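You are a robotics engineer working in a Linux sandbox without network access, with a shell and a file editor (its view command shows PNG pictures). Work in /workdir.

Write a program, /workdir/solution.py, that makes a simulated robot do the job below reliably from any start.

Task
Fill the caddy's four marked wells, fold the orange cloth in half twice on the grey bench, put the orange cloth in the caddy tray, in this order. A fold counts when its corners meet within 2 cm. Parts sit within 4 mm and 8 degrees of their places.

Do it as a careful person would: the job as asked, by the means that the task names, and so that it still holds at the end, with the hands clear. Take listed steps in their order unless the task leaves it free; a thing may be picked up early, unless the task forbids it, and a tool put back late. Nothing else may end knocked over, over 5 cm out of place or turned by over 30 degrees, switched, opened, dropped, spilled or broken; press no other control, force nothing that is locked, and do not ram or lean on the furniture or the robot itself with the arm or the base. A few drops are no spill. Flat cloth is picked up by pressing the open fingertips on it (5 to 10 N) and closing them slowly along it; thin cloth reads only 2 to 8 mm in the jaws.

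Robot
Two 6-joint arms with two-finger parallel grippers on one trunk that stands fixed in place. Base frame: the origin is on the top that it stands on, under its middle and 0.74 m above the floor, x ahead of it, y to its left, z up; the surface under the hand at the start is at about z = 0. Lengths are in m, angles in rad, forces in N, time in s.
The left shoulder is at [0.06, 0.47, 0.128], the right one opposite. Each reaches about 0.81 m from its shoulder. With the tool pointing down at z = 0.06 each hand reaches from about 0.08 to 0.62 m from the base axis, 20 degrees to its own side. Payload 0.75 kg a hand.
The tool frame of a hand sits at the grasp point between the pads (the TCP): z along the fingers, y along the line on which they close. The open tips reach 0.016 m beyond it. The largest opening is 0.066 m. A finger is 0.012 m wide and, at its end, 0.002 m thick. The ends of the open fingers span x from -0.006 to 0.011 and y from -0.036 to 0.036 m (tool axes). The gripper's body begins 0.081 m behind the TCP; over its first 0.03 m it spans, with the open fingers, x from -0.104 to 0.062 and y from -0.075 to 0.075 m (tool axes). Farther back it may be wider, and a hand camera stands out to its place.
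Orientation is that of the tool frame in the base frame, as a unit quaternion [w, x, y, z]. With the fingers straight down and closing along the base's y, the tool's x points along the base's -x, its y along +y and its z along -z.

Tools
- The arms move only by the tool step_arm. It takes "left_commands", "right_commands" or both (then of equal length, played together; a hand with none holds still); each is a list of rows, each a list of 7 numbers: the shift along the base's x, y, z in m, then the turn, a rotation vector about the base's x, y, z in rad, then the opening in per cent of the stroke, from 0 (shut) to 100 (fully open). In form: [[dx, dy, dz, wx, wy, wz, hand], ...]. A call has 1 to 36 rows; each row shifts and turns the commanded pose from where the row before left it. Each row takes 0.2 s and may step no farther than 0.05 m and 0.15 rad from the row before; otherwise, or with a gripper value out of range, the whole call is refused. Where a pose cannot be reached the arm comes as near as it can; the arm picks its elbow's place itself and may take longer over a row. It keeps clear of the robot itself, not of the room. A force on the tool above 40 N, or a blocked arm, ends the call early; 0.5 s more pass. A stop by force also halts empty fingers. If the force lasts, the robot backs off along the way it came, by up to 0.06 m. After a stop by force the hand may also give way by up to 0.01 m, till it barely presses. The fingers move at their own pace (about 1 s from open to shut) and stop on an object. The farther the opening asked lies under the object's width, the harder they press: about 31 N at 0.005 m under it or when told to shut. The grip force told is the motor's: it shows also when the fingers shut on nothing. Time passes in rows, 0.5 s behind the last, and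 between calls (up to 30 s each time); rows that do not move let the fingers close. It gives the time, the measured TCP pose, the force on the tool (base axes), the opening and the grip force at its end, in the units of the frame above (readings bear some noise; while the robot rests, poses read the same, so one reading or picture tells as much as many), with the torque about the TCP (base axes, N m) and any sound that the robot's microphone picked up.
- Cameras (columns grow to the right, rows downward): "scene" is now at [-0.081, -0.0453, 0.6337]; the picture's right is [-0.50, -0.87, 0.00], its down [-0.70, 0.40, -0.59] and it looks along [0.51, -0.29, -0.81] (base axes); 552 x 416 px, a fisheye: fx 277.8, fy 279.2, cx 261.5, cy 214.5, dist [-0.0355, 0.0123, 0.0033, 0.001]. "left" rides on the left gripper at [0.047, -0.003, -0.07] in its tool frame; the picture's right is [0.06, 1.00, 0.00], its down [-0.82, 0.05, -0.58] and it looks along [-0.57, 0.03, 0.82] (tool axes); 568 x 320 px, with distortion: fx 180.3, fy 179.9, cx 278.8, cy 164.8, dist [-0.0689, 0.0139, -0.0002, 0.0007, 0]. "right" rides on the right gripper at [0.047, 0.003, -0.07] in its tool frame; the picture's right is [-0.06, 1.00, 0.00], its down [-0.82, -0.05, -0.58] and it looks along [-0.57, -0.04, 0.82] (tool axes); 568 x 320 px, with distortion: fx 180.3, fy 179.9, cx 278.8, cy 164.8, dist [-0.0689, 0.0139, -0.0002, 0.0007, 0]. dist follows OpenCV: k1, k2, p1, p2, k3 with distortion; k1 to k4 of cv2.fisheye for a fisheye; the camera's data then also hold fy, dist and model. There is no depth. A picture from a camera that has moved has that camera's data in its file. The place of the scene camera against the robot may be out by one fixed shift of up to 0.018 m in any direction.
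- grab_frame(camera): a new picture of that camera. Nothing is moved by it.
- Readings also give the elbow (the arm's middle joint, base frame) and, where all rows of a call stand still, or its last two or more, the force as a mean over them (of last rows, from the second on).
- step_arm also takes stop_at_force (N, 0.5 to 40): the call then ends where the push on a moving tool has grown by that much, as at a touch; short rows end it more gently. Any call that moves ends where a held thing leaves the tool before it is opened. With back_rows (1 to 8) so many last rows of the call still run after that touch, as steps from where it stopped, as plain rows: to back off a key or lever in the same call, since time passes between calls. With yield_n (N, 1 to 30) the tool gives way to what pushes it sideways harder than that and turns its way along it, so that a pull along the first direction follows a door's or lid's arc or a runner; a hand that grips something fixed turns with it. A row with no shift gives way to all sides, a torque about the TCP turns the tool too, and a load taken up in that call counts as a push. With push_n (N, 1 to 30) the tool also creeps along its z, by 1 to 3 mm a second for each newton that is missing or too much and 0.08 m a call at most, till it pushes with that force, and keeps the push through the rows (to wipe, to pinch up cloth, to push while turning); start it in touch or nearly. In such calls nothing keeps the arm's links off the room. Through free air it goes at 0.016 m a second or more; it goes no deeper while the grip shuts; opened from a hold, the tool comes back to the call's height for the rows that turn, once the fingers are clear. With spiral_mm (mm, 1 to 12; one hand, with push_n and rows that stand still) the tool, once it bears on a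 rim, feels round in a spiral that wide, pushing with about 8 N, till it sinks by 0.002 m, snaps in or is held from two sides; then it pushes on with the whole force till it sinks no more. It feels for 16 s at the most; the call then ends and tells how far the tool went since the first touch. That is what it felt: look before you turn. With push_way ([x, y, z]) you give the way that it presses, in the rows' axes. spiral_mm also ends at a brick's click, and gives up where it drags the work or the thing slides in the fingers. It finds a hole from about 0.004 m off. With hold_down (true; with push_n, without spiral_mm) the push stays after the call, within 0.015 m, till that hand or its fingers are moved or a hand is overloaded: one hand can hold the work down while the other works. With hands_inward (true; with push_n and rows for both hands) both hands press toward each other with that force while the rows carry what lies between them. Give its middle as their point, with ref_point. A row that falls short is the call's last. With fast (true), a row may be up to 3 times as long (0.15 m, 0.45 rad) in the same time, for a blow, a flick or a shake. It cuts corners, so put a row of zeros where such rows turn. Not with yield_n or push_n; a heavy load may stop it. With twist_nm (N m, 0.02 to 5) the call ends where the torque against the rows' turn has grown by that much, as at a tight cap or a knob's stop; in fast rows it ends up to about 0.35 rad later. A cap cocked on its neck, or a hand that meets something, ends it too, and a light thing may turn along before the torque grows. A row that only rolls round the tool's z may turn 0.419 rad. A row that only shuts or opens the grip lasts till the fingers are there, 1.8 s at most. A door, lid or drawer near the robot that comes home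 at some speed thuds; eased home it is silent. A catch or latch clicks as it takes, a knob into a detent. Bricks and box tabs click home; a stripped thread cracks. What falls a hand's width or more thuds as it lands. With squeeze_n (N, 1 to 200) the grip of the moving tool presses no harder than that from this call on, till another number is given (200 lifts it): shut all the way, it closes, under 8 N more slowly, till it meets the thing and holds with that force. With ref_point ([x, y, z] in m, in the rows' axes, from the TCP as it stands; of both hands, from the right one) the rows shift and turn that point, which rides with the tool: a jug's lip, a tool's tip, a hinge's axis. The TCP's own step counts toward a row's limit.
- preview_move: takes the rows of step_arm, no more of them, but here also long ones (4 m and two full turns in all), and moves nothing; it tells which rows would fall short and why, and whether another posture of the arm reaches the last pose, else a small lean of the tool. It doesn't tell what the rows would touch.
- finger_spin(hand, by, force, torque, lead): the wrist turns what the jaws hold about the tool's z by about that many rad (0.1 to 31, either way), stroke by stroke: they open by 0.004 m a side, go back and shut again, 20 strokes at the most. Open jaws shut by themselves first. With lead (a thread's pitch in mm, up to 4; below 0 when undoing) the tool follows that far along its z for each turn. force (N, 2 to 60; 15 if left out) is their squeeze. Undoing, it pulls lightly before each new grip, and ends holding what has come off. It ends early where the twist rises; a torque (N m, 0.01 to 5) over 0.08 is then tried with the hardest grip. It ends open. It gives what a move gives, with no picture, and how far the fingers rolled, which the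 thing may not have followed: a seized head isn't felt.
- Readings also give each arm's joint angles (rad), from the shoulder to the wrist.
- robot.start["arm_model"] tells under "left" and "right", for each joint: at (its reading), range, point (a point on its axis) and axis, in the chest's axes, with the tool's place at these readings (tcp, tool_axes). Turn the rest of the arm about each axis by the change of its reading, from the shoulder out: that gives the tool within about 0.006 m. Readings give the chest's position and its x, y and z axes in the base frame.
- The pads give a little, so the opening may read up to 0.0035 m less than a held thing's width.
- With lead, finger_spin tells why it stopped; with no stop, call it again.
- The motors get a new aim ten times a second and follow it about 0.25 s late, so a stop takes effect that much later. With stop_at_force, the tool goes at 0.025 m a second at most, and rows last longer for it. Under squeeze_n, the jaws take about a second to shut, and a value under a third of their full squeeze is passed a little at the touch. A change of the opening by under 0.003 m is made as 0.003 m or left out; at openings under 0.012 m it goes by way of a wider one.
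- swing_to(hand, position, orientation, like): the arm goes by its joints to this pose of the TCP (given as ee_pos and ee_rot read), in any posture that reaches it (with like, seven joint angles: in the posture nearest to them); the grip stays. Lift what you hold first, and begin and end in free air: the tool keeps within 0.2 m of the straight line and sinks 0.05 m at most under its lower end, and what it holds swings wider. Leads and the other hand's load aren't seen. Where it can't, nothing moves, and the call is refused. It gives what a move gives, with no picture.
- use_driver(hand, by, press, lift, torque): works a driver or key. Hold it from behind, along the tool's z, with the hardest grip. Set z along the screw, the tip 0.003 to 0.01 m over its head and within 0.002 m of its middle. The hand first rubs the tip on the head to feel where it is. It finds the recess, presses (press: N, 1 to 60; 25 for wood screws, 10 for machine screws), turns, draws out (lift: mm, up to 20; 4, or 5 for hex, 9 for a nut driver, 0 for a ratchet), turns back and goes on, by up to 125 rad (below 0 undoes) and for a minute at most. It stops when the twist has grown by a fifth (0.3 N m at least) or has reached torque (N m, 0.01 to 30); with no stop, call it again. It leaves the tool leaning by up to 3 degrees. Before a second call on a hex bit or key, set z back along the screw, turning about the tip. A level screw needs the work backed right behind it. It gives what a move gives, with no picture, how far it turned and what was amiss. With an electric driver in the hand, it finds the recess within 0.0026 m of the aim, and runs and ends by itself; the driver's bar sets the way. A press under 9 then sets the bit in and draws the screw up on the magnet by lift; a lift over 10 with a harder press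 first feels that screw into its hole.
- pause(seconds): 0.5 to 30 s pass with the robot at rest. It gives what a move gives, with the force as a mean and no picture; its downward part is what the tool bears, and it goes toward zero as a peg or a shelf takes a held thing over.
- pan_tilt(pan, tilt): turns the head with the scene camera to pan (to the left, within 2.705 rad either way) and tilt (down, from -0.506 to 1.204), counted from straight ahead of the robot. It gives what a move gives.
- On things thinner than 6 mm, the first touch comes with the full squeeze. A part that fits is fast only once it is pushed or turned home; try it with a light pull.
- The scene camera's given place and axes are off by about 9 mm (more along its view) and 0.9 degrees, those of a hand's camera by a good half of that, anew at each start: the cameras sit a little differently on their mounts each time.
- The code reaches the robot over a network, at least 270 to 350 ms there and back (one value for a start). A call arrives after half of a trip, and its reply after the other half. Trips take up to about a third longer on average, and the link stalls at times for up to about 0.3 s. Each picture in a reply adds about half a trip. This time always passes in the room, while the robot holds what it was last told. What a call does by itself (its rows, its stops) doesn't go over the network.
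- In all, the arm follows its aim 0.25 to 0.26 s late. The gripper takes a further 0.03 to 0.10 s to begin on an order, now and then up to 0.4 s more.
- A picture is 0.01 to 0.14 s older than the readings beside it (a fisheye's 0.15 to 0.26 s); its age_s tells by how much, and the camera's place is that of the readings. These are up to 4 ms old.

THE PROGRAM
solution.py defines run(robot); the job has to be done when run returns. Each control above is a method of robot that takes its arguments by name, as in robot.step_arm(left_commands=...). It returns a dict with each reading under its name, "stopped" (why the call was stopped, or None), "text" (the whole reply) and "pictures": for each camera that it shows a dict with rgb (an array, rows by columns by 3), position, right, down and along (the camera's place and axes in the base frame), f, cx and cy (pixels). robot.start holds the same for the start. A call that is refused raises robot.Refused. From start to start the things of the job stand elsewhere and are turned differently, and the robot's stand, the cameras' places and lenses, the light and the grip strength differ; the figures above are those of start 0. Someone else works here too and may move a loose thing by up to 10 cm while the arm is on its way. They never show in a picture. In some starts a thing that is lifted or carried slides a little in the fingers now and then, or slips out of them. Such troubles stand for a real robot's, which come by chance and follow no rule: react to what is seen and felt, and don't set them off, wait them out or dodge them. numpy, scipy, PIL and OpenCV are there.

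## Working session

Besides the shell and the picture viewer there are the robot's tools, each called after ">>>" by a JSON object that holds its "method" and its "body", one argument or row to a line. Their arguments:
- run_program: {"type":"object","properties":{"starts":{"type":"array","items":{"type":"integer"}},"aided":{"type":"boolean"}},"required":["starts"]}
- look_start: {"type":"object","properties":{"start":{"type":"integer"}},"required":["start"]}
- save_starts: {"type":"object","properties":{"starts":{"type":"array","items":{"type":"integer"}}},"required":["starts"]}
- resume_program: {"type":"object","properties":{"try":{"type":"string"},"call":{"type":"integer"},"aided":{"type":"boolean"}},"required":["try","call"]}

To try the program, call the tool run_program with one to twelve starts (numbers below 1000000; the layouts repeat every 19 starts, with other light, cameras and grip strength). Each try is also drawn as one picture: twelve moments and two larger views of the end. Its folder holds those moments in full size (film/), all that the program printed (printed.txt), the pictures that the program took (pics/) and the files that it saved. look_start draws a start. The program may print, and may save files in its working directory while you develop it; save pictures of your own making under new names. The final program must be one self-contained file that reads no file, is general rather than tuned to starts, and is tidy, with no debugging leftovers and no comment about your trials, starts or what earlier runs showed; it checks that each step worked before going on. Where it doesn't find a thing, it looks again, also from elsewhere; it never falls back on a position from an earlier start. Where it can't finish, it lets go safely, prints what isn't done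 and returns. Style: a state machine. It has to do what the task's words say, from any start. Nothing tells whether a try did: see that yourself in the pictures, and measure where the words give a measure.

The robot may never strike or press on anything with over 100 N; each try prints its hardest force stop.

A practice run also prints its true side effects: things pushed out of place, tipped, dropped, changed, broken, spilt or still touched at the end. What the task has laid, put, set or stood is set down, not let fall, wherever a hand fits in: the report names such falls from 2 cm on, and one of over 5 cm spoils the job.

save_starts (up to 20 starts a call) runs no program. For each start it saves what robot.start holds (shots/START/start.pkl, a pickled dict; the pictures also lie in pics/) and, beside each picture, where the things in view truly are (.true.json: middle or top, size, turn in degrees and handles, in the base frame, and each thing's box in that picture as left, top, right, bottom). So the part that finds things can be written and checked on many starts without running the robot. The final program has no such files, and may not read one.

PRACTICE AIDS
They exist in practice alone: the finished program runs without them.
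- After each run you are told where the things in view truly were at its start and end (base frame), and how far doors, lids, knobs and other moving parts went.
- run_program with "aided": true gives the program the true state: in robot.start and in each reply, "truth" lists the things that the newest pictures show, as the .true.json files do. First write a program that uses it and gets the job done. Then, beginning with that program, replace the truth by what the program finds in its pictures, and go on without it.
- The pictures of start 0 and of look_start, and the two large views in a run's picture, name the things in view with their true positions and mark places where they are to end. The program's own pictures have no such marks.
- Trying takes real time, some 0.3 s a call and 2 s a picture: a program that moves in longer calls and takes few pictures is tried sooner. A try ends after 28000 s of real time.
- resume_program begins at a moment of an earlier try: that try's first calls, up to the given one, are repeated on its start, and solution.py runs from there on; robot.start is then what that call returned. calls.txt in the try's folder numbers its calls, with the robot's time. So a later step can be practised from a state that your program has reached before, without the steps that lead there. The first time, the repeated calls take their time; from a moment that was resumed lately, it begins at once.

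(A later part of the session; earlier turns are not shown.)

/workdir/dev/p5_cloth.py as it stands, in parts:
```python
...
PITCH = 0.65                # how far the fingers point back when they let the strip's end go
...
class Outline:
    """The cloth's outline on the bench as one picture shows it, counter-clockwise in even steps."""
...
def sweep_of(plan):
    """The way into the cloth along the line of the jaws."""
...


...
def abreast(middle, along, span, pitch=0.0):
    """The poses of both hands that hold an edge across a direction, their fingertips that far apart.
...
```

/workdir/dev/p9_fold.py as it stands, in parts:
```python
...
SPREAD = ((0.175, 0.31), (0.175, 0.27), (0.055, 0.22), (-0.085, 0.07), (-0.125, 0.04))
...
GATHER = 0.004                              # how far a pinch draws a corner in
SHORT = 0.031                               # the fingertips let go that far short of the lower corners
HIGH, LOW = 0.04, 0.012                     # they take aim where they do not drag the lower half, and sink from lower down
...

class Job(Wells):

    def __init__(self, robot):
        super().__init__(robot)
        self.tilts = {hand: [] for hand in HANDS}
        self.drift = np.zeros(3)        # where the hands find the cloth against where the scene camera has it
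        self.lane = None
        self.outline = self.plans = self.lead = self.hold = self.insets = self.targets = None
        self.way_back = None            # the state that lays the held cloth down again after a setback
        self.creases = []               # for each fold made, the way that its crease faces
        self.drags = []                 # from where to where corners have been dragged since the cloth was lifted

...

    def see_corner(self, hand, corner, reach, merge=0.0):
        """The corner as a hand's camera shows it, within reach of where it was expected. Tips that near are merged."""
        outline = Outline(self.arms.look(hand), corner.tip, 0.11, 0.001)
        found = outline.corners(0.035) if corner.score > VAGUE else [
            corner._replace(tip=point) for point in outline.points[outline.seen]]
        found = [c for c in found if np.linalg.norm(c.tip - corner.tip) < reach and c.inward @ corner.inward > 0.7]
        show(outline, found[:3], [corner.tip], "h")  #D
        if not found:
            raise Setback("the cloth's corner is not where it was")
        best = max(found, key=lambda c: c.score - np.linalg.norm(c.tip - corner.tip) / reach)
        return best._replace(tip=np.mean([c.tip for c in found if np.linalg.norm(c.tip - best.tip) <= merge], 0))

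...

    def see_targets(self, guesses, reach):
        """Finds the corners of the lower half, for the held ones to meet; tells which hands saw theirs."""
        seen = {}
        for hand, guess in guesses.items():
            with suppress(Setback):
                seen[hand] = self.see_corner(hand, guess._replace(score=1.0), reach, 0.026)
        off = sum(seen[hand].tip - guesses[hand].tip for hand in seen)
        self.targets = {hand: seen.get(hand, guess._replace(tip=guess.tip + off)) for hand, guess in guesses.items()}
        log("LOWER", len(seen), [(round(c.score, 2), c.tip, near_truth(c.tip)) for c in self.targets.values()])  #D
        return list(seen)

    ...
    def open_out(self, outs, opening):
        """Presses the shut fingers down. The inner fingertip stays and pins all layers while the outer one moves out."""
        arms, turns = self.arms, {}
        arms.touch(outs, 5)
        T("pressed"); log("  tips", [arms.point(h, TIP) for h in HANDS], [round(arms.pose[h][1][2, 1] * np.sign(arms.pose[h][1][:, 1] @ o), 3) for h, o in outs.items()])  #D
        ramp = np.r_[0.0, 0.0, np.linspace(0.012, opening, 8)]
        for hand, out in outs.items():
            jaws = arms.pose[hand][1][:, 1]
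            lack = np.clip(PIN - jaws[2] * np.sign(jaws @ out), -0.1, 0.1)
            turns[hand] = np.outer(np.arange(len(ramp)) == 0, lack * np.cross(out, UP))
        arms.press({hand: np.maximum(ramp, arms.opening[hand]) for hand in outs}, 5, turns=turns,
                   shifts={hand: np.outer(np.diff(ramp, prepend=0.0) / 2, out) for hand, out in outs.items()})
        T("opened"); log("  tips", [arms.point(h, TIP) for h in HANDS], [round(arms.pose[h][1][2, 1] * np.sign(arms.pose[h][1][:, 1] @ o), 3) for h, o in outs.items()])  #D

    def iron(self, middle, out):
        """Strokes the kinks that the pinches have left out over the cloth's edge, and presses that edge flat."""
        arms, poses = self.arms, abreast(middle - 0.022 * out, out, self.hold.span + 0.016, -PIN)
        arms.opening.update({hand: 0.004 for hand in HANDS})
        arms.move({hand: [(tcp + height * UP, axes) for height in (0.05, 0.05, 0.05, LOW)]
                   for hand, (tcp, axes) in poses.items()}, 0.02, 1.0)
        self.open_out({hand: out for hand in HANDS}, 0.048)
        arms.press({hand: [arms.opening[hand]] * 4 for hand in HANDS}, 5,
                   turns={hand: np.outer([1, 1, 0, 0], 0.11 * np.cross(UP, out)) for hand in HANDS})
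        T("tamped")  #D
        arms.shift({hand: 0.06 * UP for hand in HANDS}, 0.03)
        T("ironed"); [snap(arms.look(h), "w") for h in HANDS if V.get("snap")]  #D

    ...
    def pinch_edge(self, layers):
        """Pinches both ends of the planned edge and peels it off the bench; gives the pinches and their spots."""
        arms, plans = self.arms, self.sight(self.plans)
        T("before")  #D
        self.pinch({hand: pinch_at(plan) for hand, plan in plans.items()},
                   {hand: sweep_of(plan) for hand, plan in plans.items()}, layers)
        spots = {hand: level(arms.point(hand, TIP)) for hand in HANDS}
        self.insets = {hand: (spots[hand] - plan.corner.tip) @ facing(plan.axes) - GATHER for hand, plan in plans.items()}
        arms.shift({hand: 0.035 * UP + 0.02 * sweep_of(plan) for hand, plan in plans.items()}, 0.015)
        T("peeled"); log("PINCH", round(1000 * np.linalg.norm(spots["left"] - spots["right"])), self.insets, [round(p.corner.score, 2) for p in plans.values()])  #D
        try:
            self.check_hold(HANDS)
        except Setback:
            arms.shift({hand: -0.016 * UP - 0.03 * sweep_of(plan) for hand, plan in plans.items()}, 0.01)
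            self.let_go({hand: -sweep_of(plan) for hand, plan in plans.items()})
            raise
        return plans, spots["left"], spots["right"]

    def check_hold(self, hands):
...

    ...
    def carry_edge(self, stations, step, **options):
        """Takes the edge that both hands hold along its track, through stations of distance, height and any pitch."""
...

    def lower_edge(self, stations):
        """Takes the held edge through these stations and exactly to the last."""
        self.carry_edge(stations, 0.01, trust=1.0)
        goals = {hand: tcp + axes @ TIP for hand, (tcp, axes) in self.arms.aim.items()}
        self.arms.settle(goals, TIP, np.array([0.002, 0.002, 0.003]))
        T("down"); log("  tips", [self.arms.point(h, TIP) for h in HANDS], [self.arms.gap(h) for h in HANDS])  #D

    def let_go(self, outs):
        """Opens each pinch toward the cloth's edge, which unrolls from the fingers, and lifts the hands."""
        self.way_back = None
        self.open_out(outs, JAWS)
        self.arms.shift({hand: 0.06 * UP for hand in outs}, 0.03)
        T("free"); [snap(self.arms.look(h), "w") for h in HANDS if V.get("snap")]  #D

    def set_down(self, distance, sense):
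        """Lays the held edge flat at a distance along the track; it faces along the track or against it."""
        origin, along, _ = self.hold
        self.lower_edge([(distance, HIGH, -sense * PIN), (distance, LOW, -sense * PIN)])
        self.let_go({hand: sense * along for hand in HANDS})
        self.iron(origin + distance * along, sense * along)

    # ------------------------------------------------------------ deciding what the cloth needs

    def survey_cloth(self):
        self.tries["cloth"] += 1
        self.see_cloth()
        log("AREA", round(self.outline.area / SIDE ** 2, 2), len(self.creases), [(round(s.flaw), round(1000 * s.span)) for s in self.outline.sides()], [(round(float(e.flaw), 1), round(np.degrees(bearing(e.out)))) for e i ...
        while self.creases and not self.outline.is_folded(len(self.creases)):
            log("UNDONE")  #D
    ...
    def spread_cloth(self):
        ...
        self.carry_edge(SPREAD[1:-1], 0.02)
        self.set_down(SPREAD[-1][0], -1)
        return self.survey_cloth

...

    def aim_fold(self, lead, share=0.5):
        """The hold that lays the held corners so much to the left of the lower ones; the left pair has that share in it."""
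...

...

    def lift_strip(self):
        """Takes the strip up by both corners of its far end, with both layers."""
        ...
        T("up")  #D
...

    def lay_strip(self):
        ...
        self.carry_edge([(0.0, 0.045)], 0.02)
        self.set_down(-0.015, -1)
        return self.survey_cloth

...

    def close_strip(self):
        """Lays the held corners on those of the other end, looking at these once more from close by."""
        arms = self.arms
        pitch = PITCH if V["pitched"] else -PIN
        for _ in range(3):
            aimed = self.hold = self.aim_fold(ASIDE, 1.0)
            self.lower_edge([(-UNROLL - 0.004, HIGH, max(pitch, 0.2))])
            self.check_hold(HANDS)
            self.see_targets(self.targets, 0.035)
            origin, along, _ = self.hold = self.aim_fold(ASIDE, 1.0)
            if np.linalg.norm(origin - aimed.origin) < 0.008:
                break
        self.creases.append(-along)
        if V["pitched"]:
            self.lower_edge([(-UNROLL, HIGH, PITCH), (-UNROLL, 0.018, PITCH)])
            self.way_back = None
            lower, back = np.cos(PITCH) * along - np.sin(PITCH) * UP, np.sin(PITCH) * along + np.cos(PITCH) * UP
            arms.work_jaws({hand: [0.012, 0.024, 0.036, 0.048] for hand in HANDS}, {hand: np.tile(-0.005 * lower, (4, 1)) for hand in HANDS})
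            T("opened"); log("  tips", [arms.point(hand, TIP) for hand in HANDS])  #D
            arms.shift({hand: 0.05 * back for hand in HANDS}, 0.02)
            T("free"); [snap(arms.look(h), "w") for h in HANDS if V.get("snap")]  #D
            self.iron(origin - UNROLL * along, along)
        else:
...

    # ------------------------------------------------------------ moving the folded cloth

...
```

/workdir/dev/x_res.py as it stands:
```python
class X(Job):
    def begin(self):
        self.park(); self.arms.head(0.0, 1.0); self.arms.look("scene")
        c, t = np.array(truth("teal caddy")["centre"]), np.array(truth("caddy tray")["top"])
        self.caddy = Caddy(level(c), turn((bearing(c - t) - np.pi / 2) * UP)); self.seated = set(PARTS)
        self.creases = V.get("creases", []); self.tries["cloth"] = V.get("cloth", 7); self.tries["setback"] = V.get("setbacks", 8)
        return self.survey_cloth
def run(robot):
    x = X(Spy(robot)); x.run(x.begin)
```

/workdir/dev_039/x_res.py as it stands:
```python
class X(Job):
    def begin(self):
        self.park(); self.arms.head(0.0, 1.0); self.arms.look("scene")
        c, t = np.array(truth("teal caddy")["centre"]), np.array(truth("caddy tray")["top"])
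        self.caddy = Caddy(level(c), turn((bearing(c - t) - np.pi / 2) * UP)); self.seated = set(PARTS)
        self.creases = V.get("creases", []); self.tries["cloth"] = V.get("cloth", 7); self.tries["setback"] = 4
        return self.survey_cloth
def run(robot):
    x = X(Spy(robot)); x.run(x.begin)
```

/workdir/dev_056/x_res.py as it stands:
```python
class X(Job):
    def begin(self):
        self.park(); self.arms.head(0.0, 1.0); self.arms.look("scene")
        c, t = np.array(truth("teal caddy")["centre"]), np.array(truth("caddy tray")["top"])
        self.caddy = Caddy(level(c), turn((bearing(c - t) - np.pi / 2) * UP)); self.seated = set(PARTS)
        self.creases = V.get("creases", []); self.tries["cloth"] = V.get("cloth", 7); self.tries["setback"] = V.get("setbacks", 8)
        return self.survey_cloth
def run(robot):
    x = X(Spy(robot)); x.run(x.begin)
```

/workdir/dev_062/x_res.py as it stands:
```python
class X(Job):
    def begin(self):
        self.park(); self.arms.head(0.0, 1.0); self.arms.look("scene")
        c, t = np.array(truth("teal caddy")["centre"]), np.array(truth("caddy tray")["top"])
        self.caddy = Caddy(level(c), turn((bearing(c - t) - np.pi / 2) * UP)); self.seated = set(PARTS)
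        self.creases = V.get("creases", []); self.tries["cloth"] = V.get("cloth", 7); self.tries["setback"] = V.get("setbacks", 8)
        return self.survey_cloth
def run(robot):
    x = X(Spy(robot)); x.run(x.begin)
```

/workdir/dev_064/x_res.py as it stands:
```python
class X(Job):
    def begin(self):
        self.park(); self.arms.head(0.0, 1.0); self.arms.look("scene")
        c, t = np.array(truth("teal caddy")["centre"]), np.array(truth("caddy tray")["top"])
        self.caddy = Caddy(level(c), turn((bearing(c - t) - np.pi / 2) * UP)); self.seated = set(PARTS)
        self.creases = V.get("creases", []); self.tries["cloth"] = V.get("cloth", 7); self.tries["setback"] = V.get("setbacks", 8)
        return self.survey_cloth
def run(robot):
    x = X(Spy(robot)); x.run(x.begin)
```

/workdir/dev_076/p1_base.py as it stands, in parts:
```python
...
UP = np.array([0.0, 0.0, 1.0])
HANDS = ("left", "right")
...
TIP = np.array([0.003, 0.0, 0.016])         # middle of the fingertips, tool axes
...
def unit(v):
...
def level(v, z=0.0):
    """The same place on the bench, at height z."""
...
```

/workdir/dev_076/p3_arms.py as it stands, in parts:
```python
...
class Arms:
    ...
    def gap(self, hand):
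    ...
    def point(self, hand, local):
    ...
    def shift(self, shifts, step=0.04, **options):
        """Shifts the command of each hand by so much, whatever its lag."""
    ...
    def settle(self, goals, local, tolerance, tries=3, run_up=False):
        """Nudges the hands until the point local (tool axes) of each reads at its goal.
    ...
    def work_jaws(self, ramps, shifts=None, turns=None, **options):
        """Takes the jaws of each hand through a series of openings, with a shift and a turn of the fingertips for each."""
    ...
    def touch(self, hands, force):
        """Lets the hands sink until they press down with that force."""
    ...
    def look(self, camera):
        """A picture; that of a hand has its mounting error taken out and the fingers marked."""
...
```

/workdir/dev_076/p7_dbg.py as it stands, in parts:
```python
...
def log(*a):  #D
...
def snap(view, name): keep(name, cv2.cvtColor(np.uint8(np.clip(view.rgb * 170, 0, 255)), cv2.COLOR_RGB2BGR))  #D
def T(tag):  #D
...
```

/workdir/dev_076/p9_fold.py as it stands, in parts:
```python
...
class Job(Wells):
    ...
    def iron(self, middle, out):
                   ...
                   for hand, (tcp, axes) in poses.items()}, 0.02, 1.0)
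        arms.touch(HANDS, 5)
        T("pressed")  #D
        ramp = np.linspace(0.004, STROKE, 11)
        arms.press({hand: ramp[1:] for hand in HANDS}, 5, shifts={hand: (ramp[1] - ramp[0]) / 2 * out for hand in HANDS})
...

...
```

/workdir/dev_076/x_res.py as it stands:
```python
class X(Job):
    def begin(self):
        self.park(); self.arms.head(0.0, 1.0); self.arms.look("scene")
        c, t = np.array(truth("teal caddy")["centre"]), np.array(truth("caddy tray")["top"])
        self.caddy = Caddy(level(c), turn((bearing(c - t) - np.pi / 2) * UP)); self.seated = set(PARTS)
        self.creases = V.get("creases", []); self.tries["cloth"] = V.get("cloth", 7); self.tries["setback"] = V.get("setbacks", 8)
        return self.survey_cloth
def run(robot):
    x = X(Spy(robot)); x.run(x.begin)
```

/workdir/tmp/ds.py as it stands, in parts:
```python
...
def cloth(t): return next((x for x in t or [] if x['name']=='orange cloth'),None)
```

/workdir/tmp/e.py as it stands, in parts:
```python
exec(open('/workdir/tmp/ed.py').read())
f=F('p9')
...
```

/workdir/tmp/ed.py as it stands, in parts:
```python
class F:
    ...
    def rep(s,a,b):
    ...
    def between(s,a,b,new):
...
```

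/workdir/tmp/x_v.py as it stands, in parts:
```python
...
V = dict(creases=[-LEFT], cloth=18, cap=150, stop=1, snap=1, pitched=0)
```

View /workdir/tmp/a.png

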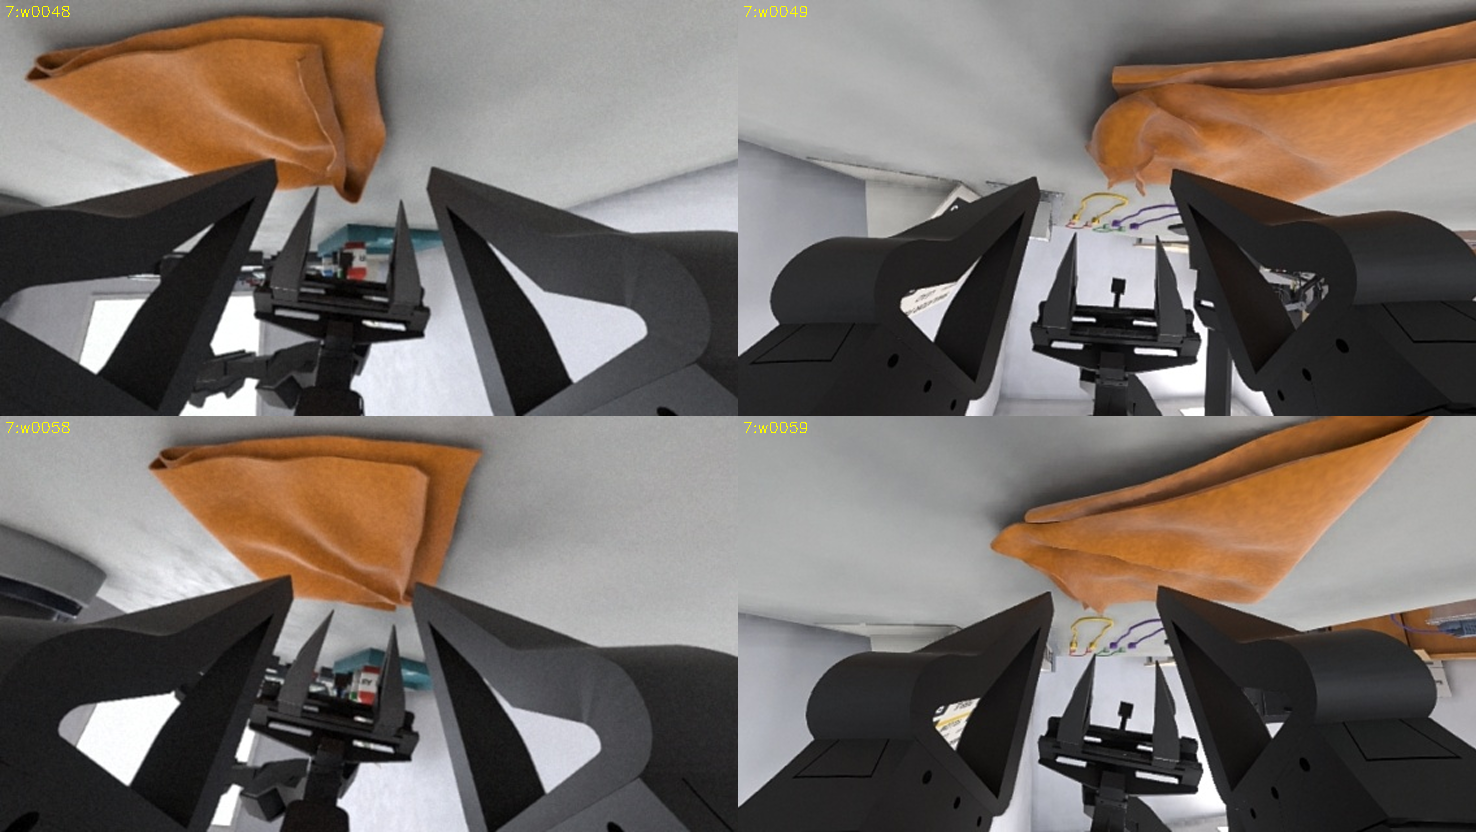

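```bash
cd /workdir; tmp/rel.sh "dict(creases=[-LEFT], cloth=18, cap=150, stop=1, snap=1, pitched=1)" x_res.py
```

```text
2178 solution.py
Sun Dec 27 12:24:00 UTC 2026
```

>>> {"method": "resume_program", "body": {
  "try": "031_start7",
  "call": 251,
  "aided": true
}}

```text
start 7: the program ran to its end; ended at 553 s after 53 calls; force stops 0; side effects: none; picture: runs/078_start7/film.png
truly, at the start (base frame, m): teal caddy middle [0.529, -0.148, 0.014], turned 85.0 degrees; small spray bottle middle [0.457, 0.096, 0.05], turned 63.0 degrees; lens brush middle [0.273, -0.11, 0.048], turned 42.0 degrees; swab tube middle [0.235, -0.026, 0.04], turned -132.0 degrees; air duster can middle [0.123, -0.139, 0.05], turned 26.0 degrees; orange cloth middle [0.307, 0.12, 0.019], its own corners [[0.244, 0.206, 0.03], [0.286, 0.12, 0.001], [0.255, 0.084, 0.006], [0.375, 0.183, 0.001]], 26% lying open; grey bench top [0.341, -0.025, 0.0], turned -90.0 degrees; caddy tray top [0.557, -0.151, 0.004], turned 85.0 degrees; white panel meter middle [0.326, -0.36, 0.021], turned -90.0 degrees; black panel meter middle [0.246, -0.36, 0.021], turned -90.0 degrees; grey panel meter middle [0.406, -0.36, 0.021], turned -90.0 degrees; yellow patch lead middle [0.326, 0.434, 0.003]; purple patch lead middle [0.238, 0.434, 0.003]; black pointer knob middle [0.298, -0.438, 0.01], turned -90.0 degrees; red mushroom head middle [0.364, -0.438, 0.013], turned -90.0 degrees; blue pointer knob middle [0.237, -0.438, 0.01], turned -90.0 degrees
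truly, at the end (base frame, m): teal caddy middle [0.528, -0.149, 0.014], turned 84.0 degrees; small spray bottle middle [0.423, -0.214, 0.054], turned 43.0 degrees; lens brush middle [0.428, -0.163, 0.052], turned 48.0 degrees; swab tube middle [0.433, -0.117, 0.044], turned -123.0 degrees; air duster can middle [0.437, -0.067, 0.054], turned 7.0 degrees; orange cloth middle [0.3, 0.179, 0.005], its own corners [[0.362, 0.264, 0.006], [0.344, 0.24, 0.018], [0.349, 0.243, 0.001], [0.346, 0.246, 0.004]], 28% lying open; grey bench top [0.341, -0.025, 0.0], turned -90.0 degrees; yellow patch lead middle [0.326, 0.434, 0.003]; purple patch lead middle [0.238, 0.434, 0.003]; yellow network plug middle [0.305, 0.569, 0.007], turned 0.0 degrees; yellow network plug middle [0.347, 0.569, 0.007], turned 0.0 degrees; purple network plug middle [0.259, 0.569, 0.007], turned 0.0 degrees; purple network plug middle [0.217, 0.569, 0.007], turned 0.0 degrees; red network plug middle [0.305, 0.651, 0.007], turned -180.0 degrees; red network plug middle [0.347, 0.651, 0.007], turned -180.0 degrees; green network plug middle [0.259, 0.651, 0.007], turned 180.0 degrees
Not done: the cloth is not in the tray
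```

```bash
cd /workdir; r=$(ls -d runs/* | tail -1); echo $r; grep -vE "move|settle|TRUTH|grip" $r/log.txt | sed -n '/T over/,$p' | sed -E 's/np.float64|array//g' | cut -c1-200
```

```text
runs/078_start7
#26 T over 0.23 0.062 [326 209  56] [322 199  42] [349 239   6] [345 237  11] meet [6, 17, 54, 56, 60, 62]
#28 LOWER 1 [(1.0, ([0.3621, 0.2399, 0.    ]), (2, ([-13,  -1,   6]))), ((0.65), ([0.3694, 0.118 , 0.    ]), (1, ([-47,  81,  42])))]
#31 LOWER 2 [((0.89), ([0.3457, 0.2411, 0.    ]), (2, ([ 3, -2,  6]))), ((0.71), ([0.37  , 0.1185, 0.    ]), (1, ([-45,  95,  38])))]
#31 == STATE close_strip 522.9 None
#35 T down 0.24 0.056 [310 241  51] [305 229  41] [351 241   6] [348 239  11] meet [6, 16, 53, 55, 59, 60]
#35   tips [([0.3072, 0.2178, 0.0382]), ([0.3249, 0.1526, 0.0385])] [0.0023, 0.0034]
#35 HOLD left 0.0023 32.7 (1, ([-2, 11,  3]))
#35 HOLD right 0.0034 33.0 (1, ([-20,  76,   3]))
#37 LOWER 2 [((0.88), ([0.3462, 0.2451, 0.    ]), (2, ([ 5, -4,  6]))), ((0.61), ([0.3713, 0.1205, 0.    ]), (3, ([-23, 119,  11])))]
#39 T down 0.23 0.037 [317 243  31] [312 231  21] [350 240   5] [347 239  11] meet [6, 16, 36, 37, 42, 42]
#39   tips [([0.3143, 0.2206, 0.0184]), ([0.3301, 0.1575, 0.0205])] [0.0023, 0.0034]
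#40 T opened 0.24 0.04 [305 242  40] [303 233  26] [346 241   5] [343 241  10] meet [5, 16, 43, 48, 48, 53]
#40   tips [([0.2996, 0.2194, 0.0248]), ([0.3108, 0.1554, 0.0182])]
#41 T free 0.27 0.03 [356 262   9] [316 237  26] [347 242   1] [344 243   7] meet [6, 22, 23, 34, 40, 50]
#47 T pressed 0.27 0.029 [356 263   9] [315 237  25] [347 243   2] [344 244   7] meet [5, 22, 23, 34, 39, 51]
#47   tips [([0.2947, 0.222 , 0.0067]), ([0.3089, 0.1427, 0.0049])] [(0.147), (0.126)]
#48 T opened 0.27 0.021 [360 264   7] [347 235  15] [348 243   1] [345 246   3] meet [4, 16, 16, 23, 24, 32]
#48   tips [([0.3141, 0.226 , 0.0081]), ([0.329 , 0.1497, 0.007 ])] [(0.11), (0.113)]
#49 T tamped 0.28 0.021 [359 262  14] [349 237   9] [348 244   0] [345 247   1] meet [4, 11, 13, 24, 25, 27]
#50 T ironed 0.28 0.02 [362 264   6] [344 240  18] [349 243   1] [346 246   4] meet [5, 15, 17, 24, 25, 32]
#52 T FOLD2 0.28 0.02 [362 264   6] [344 240  18] [349 243   1] [346 246   4] meet [5, 15, 17, 24, 25, 32]
#53 T LAST 0.28 0.02 [362 264   6] [344 240  18] [349 243   1] [346 246   4] meet [5, 15, 17, 24, 25, 32]
```

```bash
cd /workdir; sed -n 8,112p dev/x_scoop.py; for r in 050 051 052; do echo == $r; grep -E " (T|SETBACK|STOP|HOLD) " runs/${r}_start7/log.txt | sed -E 's/np.float64|array//g'| cut -c1-130; done
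```

```text
class X(Job):
    def begin(self):
        self.park(); self.arms.head(0.0, 1.0); self.arms.look("scene")
        c, t = np.array(truth("teal caddy")["centre"]), np.array(truth("caddy tray")["top"])
        self.caddy = Caddy(level(c), turn((bearing(c - t) - np.pi / 2) * UP)); self.seated = set(PARTS)
        self.creases = V.get("creases", []); self.tries["cloth"] = V.get("cloth", 7); self.tries["setback"] = 9
        return self.survey_cloth

    def pics(self, *names):
        for h in names: snap(self.arms.look(h), "w")

    def scoop(self):
        arms = self.arms
        sides = self.outline.sides()
        end = min(sides, key=lambda side: side.out[0])
        along = unit(sides[[side is end for side in sides].index(True) - 2].middle - end.middle)
        left = np.cross(UP, along)
        poses = abreast(end.middle, along, 0.085)
        plans = self.sight({hand: Pinch(0.0, corner, poses[hand][1]) for hand, corner in zip(HANDS, (end.left, end.right))})
        T("before")
        corner, spine = plans["left"].corner.tip, plans["right"].corner.tip
        width = (corner - spine) @ left
        wide, narrow, gap = V["wide"], V["narrow"], V["gap"]
        axes = side_axes(along, V["beta"])
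        apex = corner + (V["outer"] + wide - narrow / 2 + V.get("off", 0.0)) * along
        arms.opening.update(left=gap, right=wide)
        raxes = plans["right"].axes
        toe = TIP + [np.clip(-0.025 * raxes[2, 0], -0.005, 0.005), 0, 0]
        spot = corner + (V["outer"] + wide / 2) * along - V["from_edge"] * left - raxes @ toe
        start = apex + 0.012 * left - axes @ under(axes, gap)
        arms.move({"left": [(start + 0.05 * UP + 0.02 * left, axes), (start + 0.008 * UP, axes)],
                   "right": [(spot + 0.03 * UP, raxes), (spot + 0.007 * UP, raxes)]}, 0.02, 1.0)
        arms.settle({"left": start + 0.008 * UP, "right": spot + 0.007 * UP}, np.zeros(3), np.array([0.003, 0.003, 0.006]))
        arms.touch(HANDS, 6)
        log("  tips", arms.point("left", under(axes, gap)), arms.point("right", toe), arms.reply["left_joint angles"] if "left_joint angles" in arms.reply else list(arms.reply))
        self.pics("left")
        ramp = np.linspace(wide, narrow, 5)[1:]
        arms.press({"right": ramp}, 7, shifts={"right": np.tile((wide - narrow) / 8 * along, (4, 1))})
        T("arched"); self.pics("left", "right")
        goal = apex - V["depth"] * left
        arms.shift({"left": level(goal - arms.point("left", under(axes, gap)))}, 0.008, push_n=3, push_way=[0, 0, -1])
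        log("  tips", arms.point("left", under(axes, gap)), goal)
        T("under"); self.pics("left", "right")
        arms.aim["left"] = (arms.pose["left"][0], arms.aim["left"][1])
        down = axes[:, 1] * -np.sign(axes[2, 1])
        try:
            arms.work_jaws({"left": np.linspace(gap, 0, 7)[1:]}, {"left": np.tile((gap / 2 * down + V["rise"] * UP) / 6, (6, 1))})
        except Setback as e:
            arms.grip({"left": 0.0})
        log("  tips", arms.point("left", TIP), arms.gap("left"), arms.squeeze("left"))
        T("gripped"); self.pics("left", "right")
        arms.press({"right": np.linspace(narrow, wide - 0.006, 4)[1:]}, 5, shifts={"right": np.tile(-(wide - narrow - 0.006) / 6 * along, (3, 1))})
        T("reopened")
        arms.shift({"right": 0.04 * UP}, 0.02)
        T("right off"); self.pics("left", "right")
        plan = plans["right"]
        arms.opening["right"] = JAWS
        arms.move({"right": [(pinch_at(plan)[0] + 0.025 * UP, plan.axes)]}, 0.025, 1.0)
        plan = plan._replace(corner=self.see_corner("right", plan.corner, 0.03))
        self.pinch({"right": pinch_at(plan)}, {"right": JAWS / 2 * sweep_of(plan)})
        T("pinched"); self.pics("left", "right")
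        return along, left

    def judge_strip(self):
        arms = self.arms
        along, left = self.scoop()
        tips = {hand: arms.point(hand, TIP) for hand in HANDS}
        rel = tips["left"] - tips["right"]
        span, ahead = rel @ left, rel @ along
        log("PINCH", span, ahead, [(arms.gap(h), arms.squeeze(h)) for h in HANDS])
        def go(stations, origin, along, step=0.02, **k):
            left, paths = np.cross(UP, along), {hand: [] for hand in HANDS}
            for d, h, beta, roll in stations:
                p, axes = origin + d * along + h * UP, side_axes(along, beta, roll)
                paths["left"].append((p + span / 2 * left + ahead * (np.cos(roll) * along - np.sin(roll) * UP) - axes @ TIP, axes))
                axes = tool_axes(bearing(left), V.get("rlean", 0.45))
                paths["right"].append((p - span / 2 * left - axes @ TIP, axes))
            arms.move(paths, step, **k)
        b = V["beta"]
        go([(0.02, 0.04, b, 0.3)], level(tips["right"]) + span / 2 * left, along); T("peeled"); self.pics("left", "right")
        o = self.lane * LEFT
        B = V.get("hbeta", 1.2)
        go([(0.33, 0.18, B, 1.2)], o, AHEAD, 0.025)
        go([(x, z, B, 1.5) for x, z in HANG], o, AHEAD, 0.035, rest=6); T("hang"); self.pics("scene")
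        go([(x, z, B, 1.6) for x, z in TRAIL], o, AHEAD); T("trailed"); self.pics("scene")
        go([(x, z, be, r) for (x, z), be, r in zip(RETURN, (B, 1.0, b), (1.4, 0.9, 0.5))], o, AHEAD); T("short"); self.pics("left", "right", "scene")
        c = np.array(truth()["own_corners"]); tip = arms.point("left", TIP)
        low = c[np.argsort(c[:, 2])[:2]].mean(0)
        log("  targets", low, tip)
        reach = V["reach"]
        o = level(low) - (V["depth"] + span / 2) * LEFT + (reach - ahead) * AHEAD
        go([(-0.008, 0.04, b, 0.3), (0.0, 0.02, b, 0.0)], o, AHEAD, 0.01, trust=1.0)
        arms.settle({hand: arms.aim[hand][0] for hand in HANDS}, np.zeros(3), np.array([0.002, 0.002, 0.004]))
        T("down"); log("  tips", [arms.point(h, TIP) for h in HANDS]); self.pics("left", "right")
        arms.work_jaws({"right": np.linspace(0.01, 0.06, 6)}, {"right": np.tile(-0.005 * AHEAD, (6, 1))})
        T("opened right")
        axes = arms.pose["left"][1]; up = axes[:, 1] * np.sign(axes[2, 1])
        arms.work_jaws({"left": np.linspace(0.01, 0.03, 3)}, {"left": np.tile(0.004 * up, (3, 1))})
        T("opened left")
        arms.shift({"left": 0.04 * LEFT}, 0.01); T("out")
        arms.shift({h: 0.06 * UP for h in HANDS}, 0.03); T("FOLD2")
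        self.pics("left", "right")
        return None
def run(robot):
    x = X(Spy(robot)); x.run(x.begin)
== 050
#7 T survey 0.49 0.018 [252 206   3] [251 205   1] [526 214   6] [520 213  11] meet [2, 7]
#11 T before 0.49 0.018 [252 206   3] [251 205   1] [526 214   6] [520 213  11] meet [2, 7]
#15 T pinched 0.47 0.02 [250 201   6] [251 201   3] [525 211   6] [519 210  11] meet [3, 7]
#17 T peeled 0.45 0.038 [262 186  22] [265 182   1] [535 218   5] [529 217  10] meet [7, 21]
#18 T hang 0.39 0.116 [288 157  97] [283 116  68] [507 218   5] [502 216  10] meet [7, 50]
#21 T hang 0.24 0.216 [309 140 197] [313 104 176] [461 177   6] [459 173  11] meet [6, 41]
#24 T hang 0.1 0.32 [248 134 305] [259  90 284] [306 165  43] [316 163  45] meet [10, 49]
#27 T tilted 0.1 0.32 [244 134 301] [262  91 277] [311 172  44] [321 169  46] meet [10, 52]
== 051
#7 T survey 0.49 0.018 [252 206   3] [251 205   1] [526 214   6] [520 213  11] meet [2, 7]
#13 T before 0.49 0.018 [252 206   3] [251 205   1] [526 214   6] [520 213  11] meet [2, 7]
#15 SETBACK the arm fell short of its aim
== 052
#7 T survey 0.49 0.018 [252 206   3] [251 205   1] [526 214   6] [520 213  11] meet [2, 7]
#13 T before 0.49 0.018 [252 206   3] [251 205   1] [526 214   6] [520 213  11] meet [2, 7]
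#19 T arched 0.48 0.019 [252 204   1] [255 205   1] [524 213   6] [518 212  10] meet [3, 7]
#22 STOP stopped in row 4 (left hand): the force on the tool passed its limit at 40 N (the readings are from after the stop); the 
#22 SETBACK stopped in row 4 (left hand): the force on the tool passed its limit at 40 N (the readings are from after the stop); t
```

```bash
cd /workdir; ls runs/060_start7 | head -20; for r in 043 044 045 057 058 059 060 061 062 063; do echo == $r; grep -E " (T|SETBACK) " runs/${r}_start7/log.txt | sed -E 's/np.float64|array//g; s/0\.[0-9]+ 0\.[0-9]+//'| cut -c1-130 | tail -5; done; sed -n 1,46p dev/x_one3.py
```

```text
calls.txt
data.pkl
film
film.png
h0009.jpg
h0011.jpg
h0018.jpg
h0020.jpg
log.txt
pics
printed.txt
s0007.jpg
solution.py
w0016.jpg
w0023.jpg
w0028.jpg
== 043
#20 T hang  [193 211 298] [195 204 291] [189 216  40] [194 221  56] meet [10, 17]
#21 T short  [360 210  62] [362 203  55] [284 182   3] [304 195   3] meet [10, 23]
#25 T down  [341 197  30] [344 189  23] [283 182   4] [303 196   3] meet [11, 24, 46, 46, 64, 65]
#26 T wiped  [308 196  16] [310 190   7] [283 182   1] [303 197   1] meet [11, 11, 15, 25, 28, 32]
#29 T FOLD2  [308 196  16] [310 190   7] [283 182   1] [303 197   1] meet [11, 11, 15, 25, 28, 32]
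== 044
#19 T short  [434 195  47] [436 128  11] [524 214   6] [518 213  10] meet [7]
#21 T down  [454 198  30] [439 131  18] [524 214   5] [519 214  11] meet [7, 69, 69]
#22 T opened  [490 207  39] [438 129  12] [524 214   5] [519 214  11] meet [7, 40, 48]
#23 T wiped  [541 196  19] [443 123   9] [524 214   3] [519 214  11] meet [9, 29, 29]
#24 T FOLD2  [540 196  20] [443 123   9] [524 214   3] [519 214  11] meet [9, 29, 29]
== 045
#22 T short  [454 202  50] [390 113  17] [516 216   5] [511 215  10] meet [7]
#24 T down  [468 200  32] [393 114  17] [517 216   5] [511 215  10] meet [7, 50, 58]
#25 T opened  [476 197  38] [393 114  17] [517 216   5] [511 215  10] meet [7, 48, 55]
#26 T wiped  [513 195  17] [399 115  16] [517 216   4] [511 216  11] meet [9, 21, 25]
#27 T FOLD2  [505 203  21] [399 115  16] [517 216   4] [511 216  11] meet [9, 17, 24]
== 057
#29 T down  [472 192  37] [475 190  26] [537 199   5] [536 197  12] meet [7, 11, 62, 66, 68]
#31 T opened  [485 211  11] [478 208   8] [537 199   5] [536 200   7] meet [2, 8, 52, 53, 58, 59]
#33 T wiped  [489 216  13] [479 211   9] [537 199   4] [537 201   6] meet [2, 11, 50, 51, 58, 59]
#35 T wiped  [489 216  13] [479 211   9] [537 199   4] [537 201   6] meet [2, 11, 50, 51, 58, 59]
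#37 T FOLD2  [489 216  13] [479 211   9] [537 199   4] [537 201   6] meet [2, 11, 50, 51, 58, 59]
== 058
#27 T opened  [257 204   2] [259 206   1] [464 251   1] [276 199   5] meet [3, 18, 19]
#29 T wiped  [257 204   2] [258 206   1] [464 251   1] [268 196   4] meet [2, 13, 14]
#31 T wiped  [257 204   2] [258 206   1] [464 251   1] [267 197   4] meet [2, 12, 13]
#33 T wiped  [257 204   2] [258 206   1] [464 251   1] [267 197   4] meet [2, 12, 13]
#35 T FOLD2  [257 204   2] [258 206   1] [464 251   1] [267 197   4] meet [2, 12, 13]
== 059
#27 T opened  [253 206   2] [254 206   1] [283 207  32] [262 208   3] meet [1, 8, 9, 35, 42, 42]
#29 T wiped  [253 206   2] [254 206   1] [267 211  18] [257 223   3] meet [1, 17, 17, 21, 21, 21]
#31 T wiped  [252 207   2] [254 206   1] [264 222  15] [257 228   3] meet [2, 15, 21, 22, 23, 23]
#33 T wiped  [252 207   2] [254 206   1] [265 223  14] [258 229   3] meet [2, 14, 22, 23, 23, 24]
#35 T FOLD2  [252 207   2] [254 206   1] [265 223  14] [258 229   3] meet [2, 14, 22, 23, 23, 24]
== 060
#19 T down  [243 198   2] [245 200   1] [274 196  31] [255 183  28] meet [3, 23, 32, 33, 41, 42]
#22 T down  [236 194   2] [238 196   1] [266 192  24] [248 179  21] meet [3, 22, 27, 28, 36, 37]
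#24 T opened  [235 194   2] [238 196   1] [256 197  19] [246 192  12] meet [3, 13, 14, 15, 25, 27]
#25 T wiped  [235 193   2] [238 196   1] [254 198  12] [244 200   7] meet [4, 9, 11, 12, 19, 22]
#26 T FOLD2  [235 193   2] [238 196   1] [254 198  12] [244 200   7] meet [4, 9, 11, 12, 19, 22]
== 061
#24 T down  [257 207   3] [256 207   1] [292 203  59] [256 207  44] meet [2, 39, 41, 43, 66, 68]
#26 T down  [255 205   2] [256 207   1] [293 201  36] [254 201  20] meet [2, 18, 20, 42, 51, 51]
#28 T opened  [255 205   2] [256 207   1] [285 211  37] [254 211  16] meet [2, 15, 15, 37, 46, 46]
#29 T wiped  [255 206   2] [256 207   1] [264 212  28] [249 213   4] meet [1, 9, 9, 28, 28, 28]
#30 T FOLD2  [255 206   2] [256 207   1] [264 212  28] [249 213   4] meet [1, 9, 9, 28, 28, 28]
== 062
#32 T smooth  [246 204   2] [249 205   1] [248 199  13] [240 197  13] meet [3, 8, 12, 13, 14, 16]
#33 T smooth  [236 215   2] [238 216   1] [237 211  12] [229 209  11] meet [2, 8, 10, 12, 12, 15]
#34 T smooth  [221 228   2] [224 229   1] [223 224  12] [215 222  11] meet [3, 8, 10, 12, 12, 15]
#35 T smooth  [206 242   2] [209 243   1] [208 238  12] [200 237  11] meet [3, 8, 10, 11, 12, 14]
#36 T FOLD2  [206 243   2] [209 244   1] [207 239  11] [199 239  10] meet [3, 8, 9, 11, 11, 14]
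== 063
#65 T carry  [502 -82   6] [506 -79   5] [495 -96  16] [496 -81   7] meet [5, 6, 10, 17, 18, 23]
#66 T carry  [502 -82   6] [506 -79   5] [495 -96  16] [496 -81   7] meet [5, 6, 10, 17, 18, 23]
#69 T STOWED  [502 -81   6] [506 -79   5] [496 -94  17] [497 -80   8] meet [4, 5, 9, 16, 18, 21]
#71 T END  [502 -81   6] [506 -79   5] [496 -94  17] [497 -80   8] meet [4, 5, 9, 16, 18, 21]
#74 T LAST  [502 -81   6] [506 -79   5] [496 -94  17] [497 -80   8] meet [4, 5, 9, 16, 18, 21]
FLIP = np.array([(0.15, 0.056, 0.0), (0.31, 0.088, 0.15), (0.52, 0.1, 0.4), (0.76, 0.085, 0.75), (0.89, 0.055, 1.0), (0.95, 0.035, 1.0)])
class X(Job):
    def begin(self):
        self.park(); self.arms.head(0.0, 1.0); self.arms.look("scene")
        c, t = np.array(truth("teal caddy")["centre"]), np.array(truth("caddy tray")["top"])
        self.caddy = Caddy(level(c), turn((bearing(c - t) - np.pi / 2) * UP)); self.seated = set(PARTS)
        self.creases = [-LEFT]; self.tries["cloth"] = 7; self.tries["setback"] = 9
        return self.survey_cloth

    def pics(self):
        snap(self.arms.look("left"), "w")

    def judge_strip(self):
        arms, hand = self.arms, "left"
        sides = self.outline.sides()
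        end = max(sides, key=lambda side: side.out[0])
        along = unit(sides[[side is end for side in sides].index(True) - 2].middle - end.middle)
        corner = max((end.left, end.right), key=lambda c: c.tip[1])
        inside = np.cross(UP, along) * np.sign(np.cross(UP, along) @ corner.inward)
        plan = self.sight({hand: Pinch(0.0, corner, tool_axes(bearing(inside)))})[hand]
        corner, axes, f = plan.corner.tip, plan.axes, V["from_open"]
        T("before"); level_axes = axes; axes = turn(-V["dip"] * np.cross(UP, along)) @ axes; log("  tips dip", axes[2, 1] * np.sign(axes[:, 1] @ along))
        spot = corner + f * inside + (V["bite"] - JAWS / 2) * along - axes @ TIP
        arms.move({hand: [(spot + 0.025 * UP, axes)]}, 0.02, 1.0)
        self.pinch({hand: (spot, axes)}, {hand: JAWS / 2 * along})
        start = level(arms.point(hand, TIP)); T("pinched"); self.pics()
        arms.shift({hand: 0.04 * UP + 0.02 * along}, 0.015); T("peeled"); self.check_hold([hand]); self.pics()
        c = np.array(truth()["own_corners"]); far = level(c[np.argsort(c[:, 0])[:2]].mean(0))
        goal = far - V["unroll"] * along + ((start - corner) @ inside + V.get("side", 0)) * inside
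        pose = lambda p, share: (p - (a := turn(share * V["pitch"] * np.cross(UP, along)) @ axes) @ TIP, a)
        for part in (FLIP[:3], FLIP[3:]):
            arms.move({hand: [pose(start + s * (goal - start) + h * UP, k) for s, h, k in part]}, 0.02)
            T("flip"); self.pics()
        arms.move({hand: [pose(goal + V["height"] * UP, 1)]}, 0.01, 1.0)
        arms.settle({hand: goal + V["height"] * UP}, TIP, np.array([0.002, 0.002, 0.003]))
        T("down"); log("  tips", arms.point(hand, TIP), goal); self.pics(); snap(arms.look("scene"), "w")
        up = axes[:, 1]; up = arms.pose[hand][1][:, 1]; up = up * np.sign(up[2])
        arms.work_jaws({hand: np.linspace(0.01, V["gap"], 2)}, {hand: np.tile(V["gap"] / 4 * up * V.get("keep", 1), (2, 1))}); T("opened"); self.pics()
        for k in range(3):
            arms.shift({hand: 0.022 * along - V.get("sink", 0.002) * UP}, 0.01); T("wiped"); log("  tips", arms.point(hand, TIP)); self.pics()
        arms.shift({hand: 0.08 * UP}, 0.03); T("FOLD2")
        arms.opening[hand] = STROKE
        arms.move({hand: [pose(far + 0.03 * inside * -1 - 0.03 * along + 0.07 * UP, 0)]}, 0.03); self.pics()
        return None
def run(robot):
    x = X(Spy(robot)); x.run(x.begin)
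```

```bash
cd /workdir; cat > tmp/e1.py <<'E'
exec(open('/workdir/tmp/ed.py').read())
f=F('p9')
f.between('SHORT = 0.031','class Job','''HIGH, LOW = 0.04, 0.012                     # the fingertips take aim clear of the lower half, and sink from lower down
PIN = 0.12                                  # with the jaws that slanted, only the inner fingertip presses on the cloth
SPINE_BITE = 0.04                           # the width of the folded cloth that is gathered to carry it

Hold = namedtuple("Hold", "origin along span")      # both hands hold an edge; the cloth lay farther along the track
Lead = namedtuple("Lead", "edge goal facing depth")     # to bring the edge of a folded cloth to a goal, facing a way

# How a fold is closed: whether the held edge faces along its track or against it, how far it unrolls from the
# fingertips, how far to the left it is laid, the share of the left corners in that aim, and the miss that is let pass.
Fold = namedtuple("Fold", "sense unroll aside share tolerance")
FIRST = Fold(-1, 0.031, 0.007, 0.5, 0.004)  # the top layer lies aside, as it will be the inner one in the second fold
SECOND = Fold(1, 0.032, 0.005, 1.0, 0.007)  # the top half lies aside, as carrying will draw it back


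''')
f.rep('''    def see_corner(self, hand, corner, reach, merge=0.0):
        """The corner as a hand's camera shows it, within reach of where it was expected. Tips that near are merged."""
        outline = Outline(self.arms.look(hand), corner.tip, 0.11, 0.001)
''','''    def see_corner(self, hand, corner, reach, merge=0.0, resting=False):
        """The corner as a hand's camera shows it, within reach of where it was expected. Tips that near are merged.

        Fingertips that rest on the cloth are as high as its corner, whatever the readings say."""
        view = self.arms.look(hand)
        view.origin = view.origin - resting * (self.arms.point(hand, TIP)[2] - 0.002) * UP
        outline = Outline(view, corner.tip, 0.11, 0.001)
''')
f.rep('def see_targets(self, guesses, reach):','def see_targets(self, guesses, reach, resting=False):')
f.rep('guess._replace(score=1.0), reach, 0.026)','guess._replace(score=1.0), reach, 0.026, resting)')
f.rep('''        """Presses the shut fingers down. The inner fingertip stays and pins all layers while the outer one moves out."""
        arms, turns = self.arms, {}
        arms.touch(outs, 5)
''','''        """Opens fingers that rest on the cloth. The inner fingertip stays and pins all layers, the outer one moves out."""
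        arms, turns = self.arms, {}
''')
f.rep('''        self.open_out({hand: out for hand in HANDS}, 0.048)
''','''        arms.touch(HANDS, 5)
        self.open_out({hand: out for hand in HANDS}, 0.048)
''')
f.rep('''            self.let_go({hand: -sweep_of(plan) for hand, plan in plans.items()})
''','''            arms.touch(HANDS, 5)
            self.let_go({hand: -sweep_of(plan) for hand, plan in plans.items()})
''')
f.between('    def lower_edge(','    def let_go(','''    def lower_edge(self, distance, sense, pitched=False):
        """Brings the held edge down at a distance on its track, facing along that or against it, till the fingertips rest."""
        arms, pitch = self.arms, PITCH if pitched else -sense * PIN
        self.carry_edge([(distance - sense * 0.01, HIGH + 0.012, pitch), (distance - sense * 0.008, HIGH, pitch)],
                        0.012, trust=1.0)
        arms.settle({hand: tcp + axes @ TIP for hand, (tcp, axes) in arms.aim.items()}, TIP, np.array([0.002, 0.002, 0.005]))
        T("high")  #D
        self.carry_edge([(distance, 0.018 if pitched else LOW, pitch)], 0.01, trust=1.0)
        if not pitched: arms.touch(HANDS, 5)
        T("down"); log("  tips", [self.arms.point(h, TIP) for h in HANDS], [self.arms.gap(h) for h in HANDS])  #D

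''')
f.between('    def set_down(','    # ------------------------------------------------------------ deciding','''    def leave_edge(self, distance, sense):
        """Lets the lowered edge go and lays it flat."""
        origin, along, _ = self.hold
        self.let_go({hand: sense * along for hand in HANDS})
        self.iron(origin + distance * along, sense * along)

''')
f.rep('''        self.set_down(SPREAD[-1][0], -1)
''','''        self.lower_edge(SPREAD[-1][0], -1)
        self.leave_edge(SPREAD[-1][0], -1)
''')
f.rep('''        self.set_down(-0.015, -1)
''','''        self.lower_edge(-0.015, -1)
        self.leave_edge(-0.015, -1)
''')
f.between('    def aim_fold(','    def lift_strip','''    def aim_fold(self, fold):
        """The hold at whose origin the fingertips have to let go for the held corners to meet the lower ones."""
        left, right = (corner.tip for corner in self.targets.values())
        across, span = unit(left - right), self.hold.span
        along = np.cross(across, UP) * np.sign(self.hold.along[0])
        middle = (fold.share * (left - (self.insets["left"] + span / 2) * across)
                  + (1 - fold.share) * (right + (self.insets["right"] + span / 2) * across))
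        return Hold(middle + fold.aside * np.cross(UP, along) - fold.sense * fold.unroll * along, along, span)

    def meet_corners(self, fold, pitched=False):
        """Lowers the held edge until its corners are right for the lower ones, which may slide meanwhile."""
        arms = self.arms
        for tries_left in (3, 2, 1, 0):
            self.hold = self.aim_fold(fold)
            self.lower_edge(0.0, fold.sense, pitched)
            self.check_hold(HANDS)
            self.see_targets(self.targets, 0.03, resting=not pitched)
            tips, goals, aimed = {hand: level(arms.point(hand, TIP)) for hand in HANDS}, tips_of(self.aim_fold(fold)), tips_of(self.hold)
            misses = {hand: goals[hand] - tips[hand] for hand in HANDS}
            log("MISS", [(1000 * m).round(1) for m in misses.values()])  #D
            shares = np.array([fold.share, 1 - fold.share]) / fold.share
            if not tries_left or max(shares * np.linalg.norm(list(misses.values()), axis=1)) < fold.tolerance:
                return
            self.targets = {hand: corner._replace(tip=corner.tip + aimed[hand] - tips[hand])
                            for hand, corner in self.targets.items()}
            arms.shift({hand: (HIGH + 0.015 - 0.018 * pitched) * UP - fold.sense * 0.012 * self.hold.along for hand in HANDS}, 0.015)

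    def close_fold(self):
        """Lays the held corners on those of the lower half."""
        self.meet_corners(FIRST)
        self.creases.append(self.hold.along)
        self.leave_edge(0.0, FIRST.sense)
        T("FOLD1")  #D
        return self.survey_cloth

''')
f.between('    def close_strip(','    # ------------------------------------------------------------ moving the folded','''    def close_strip(self):
        """Lays the held corners on those of the strip's other end."""
        arms, pitched = self.arms, V.get("pitched", int(abs(self.arms.robot.start["left_ee_pos"][0]) * 1e4) % 2)
        log("VARIANT", pitched)  #D
        self.meet_corners(SECOND._replace(unroll=0.037) if pitched else SECOND, pitched)
        origin, along, _ = self.hold
        self.creases.append(-along)
        if pitched:
            self.way_back = None
            lower, back = np.cos(PITCH) * along - np.sin(PITCH) * UP, np.sin(PITCH) * along + np.cos(PITCH) * UP
            arms.work_jaws({hand: [0.012, 0.024, 0.036] for hand in HANDS}, {hand: np.tile(-0.002 * lower, (3, 1)) for hand in HANDS})
            T("opened"); log("  tips", [arms.point(hand, TIP) for hand in HANDS])  #D
            arms.shift({hand: 0.05 * back for hand in HANDS}, 0.02)
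            T("free"); [snap(arms.look(h), "w") for h in HANDS if V.get("snap")]  #D
            self.iron(origin, along)
        else:
            self.leave_edge(0.0, SECOND.sense)
        T("FOLD2"); snap(arms.look("left"), "w")  #D
        if V.get("stop"): return None  #D
        return self.survey_cloth

''')
f.rep('''

class Job(Wells):
''','''

def tips_of(hold):
    """Where the fingertips of both hands are at the origin of a hold."""
    return {hand: tcp + axes @ TIP for hand, (tcp, axes) in abreast(*hold).items()}


class Job(Wells):
''')
E
python tmp/e1.py; grep -n "SHORT\|UNROLL\|LEAD\|ASIDE\|set_down" dev/p*.py; tmp/rel.sh "dict(creases=[-LEFT], cloth=18, cap=150, stop=1, snap=0, pitched=0)" x_res.py
```

```text
2201 solution.py
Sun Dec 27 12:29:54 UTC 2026
```

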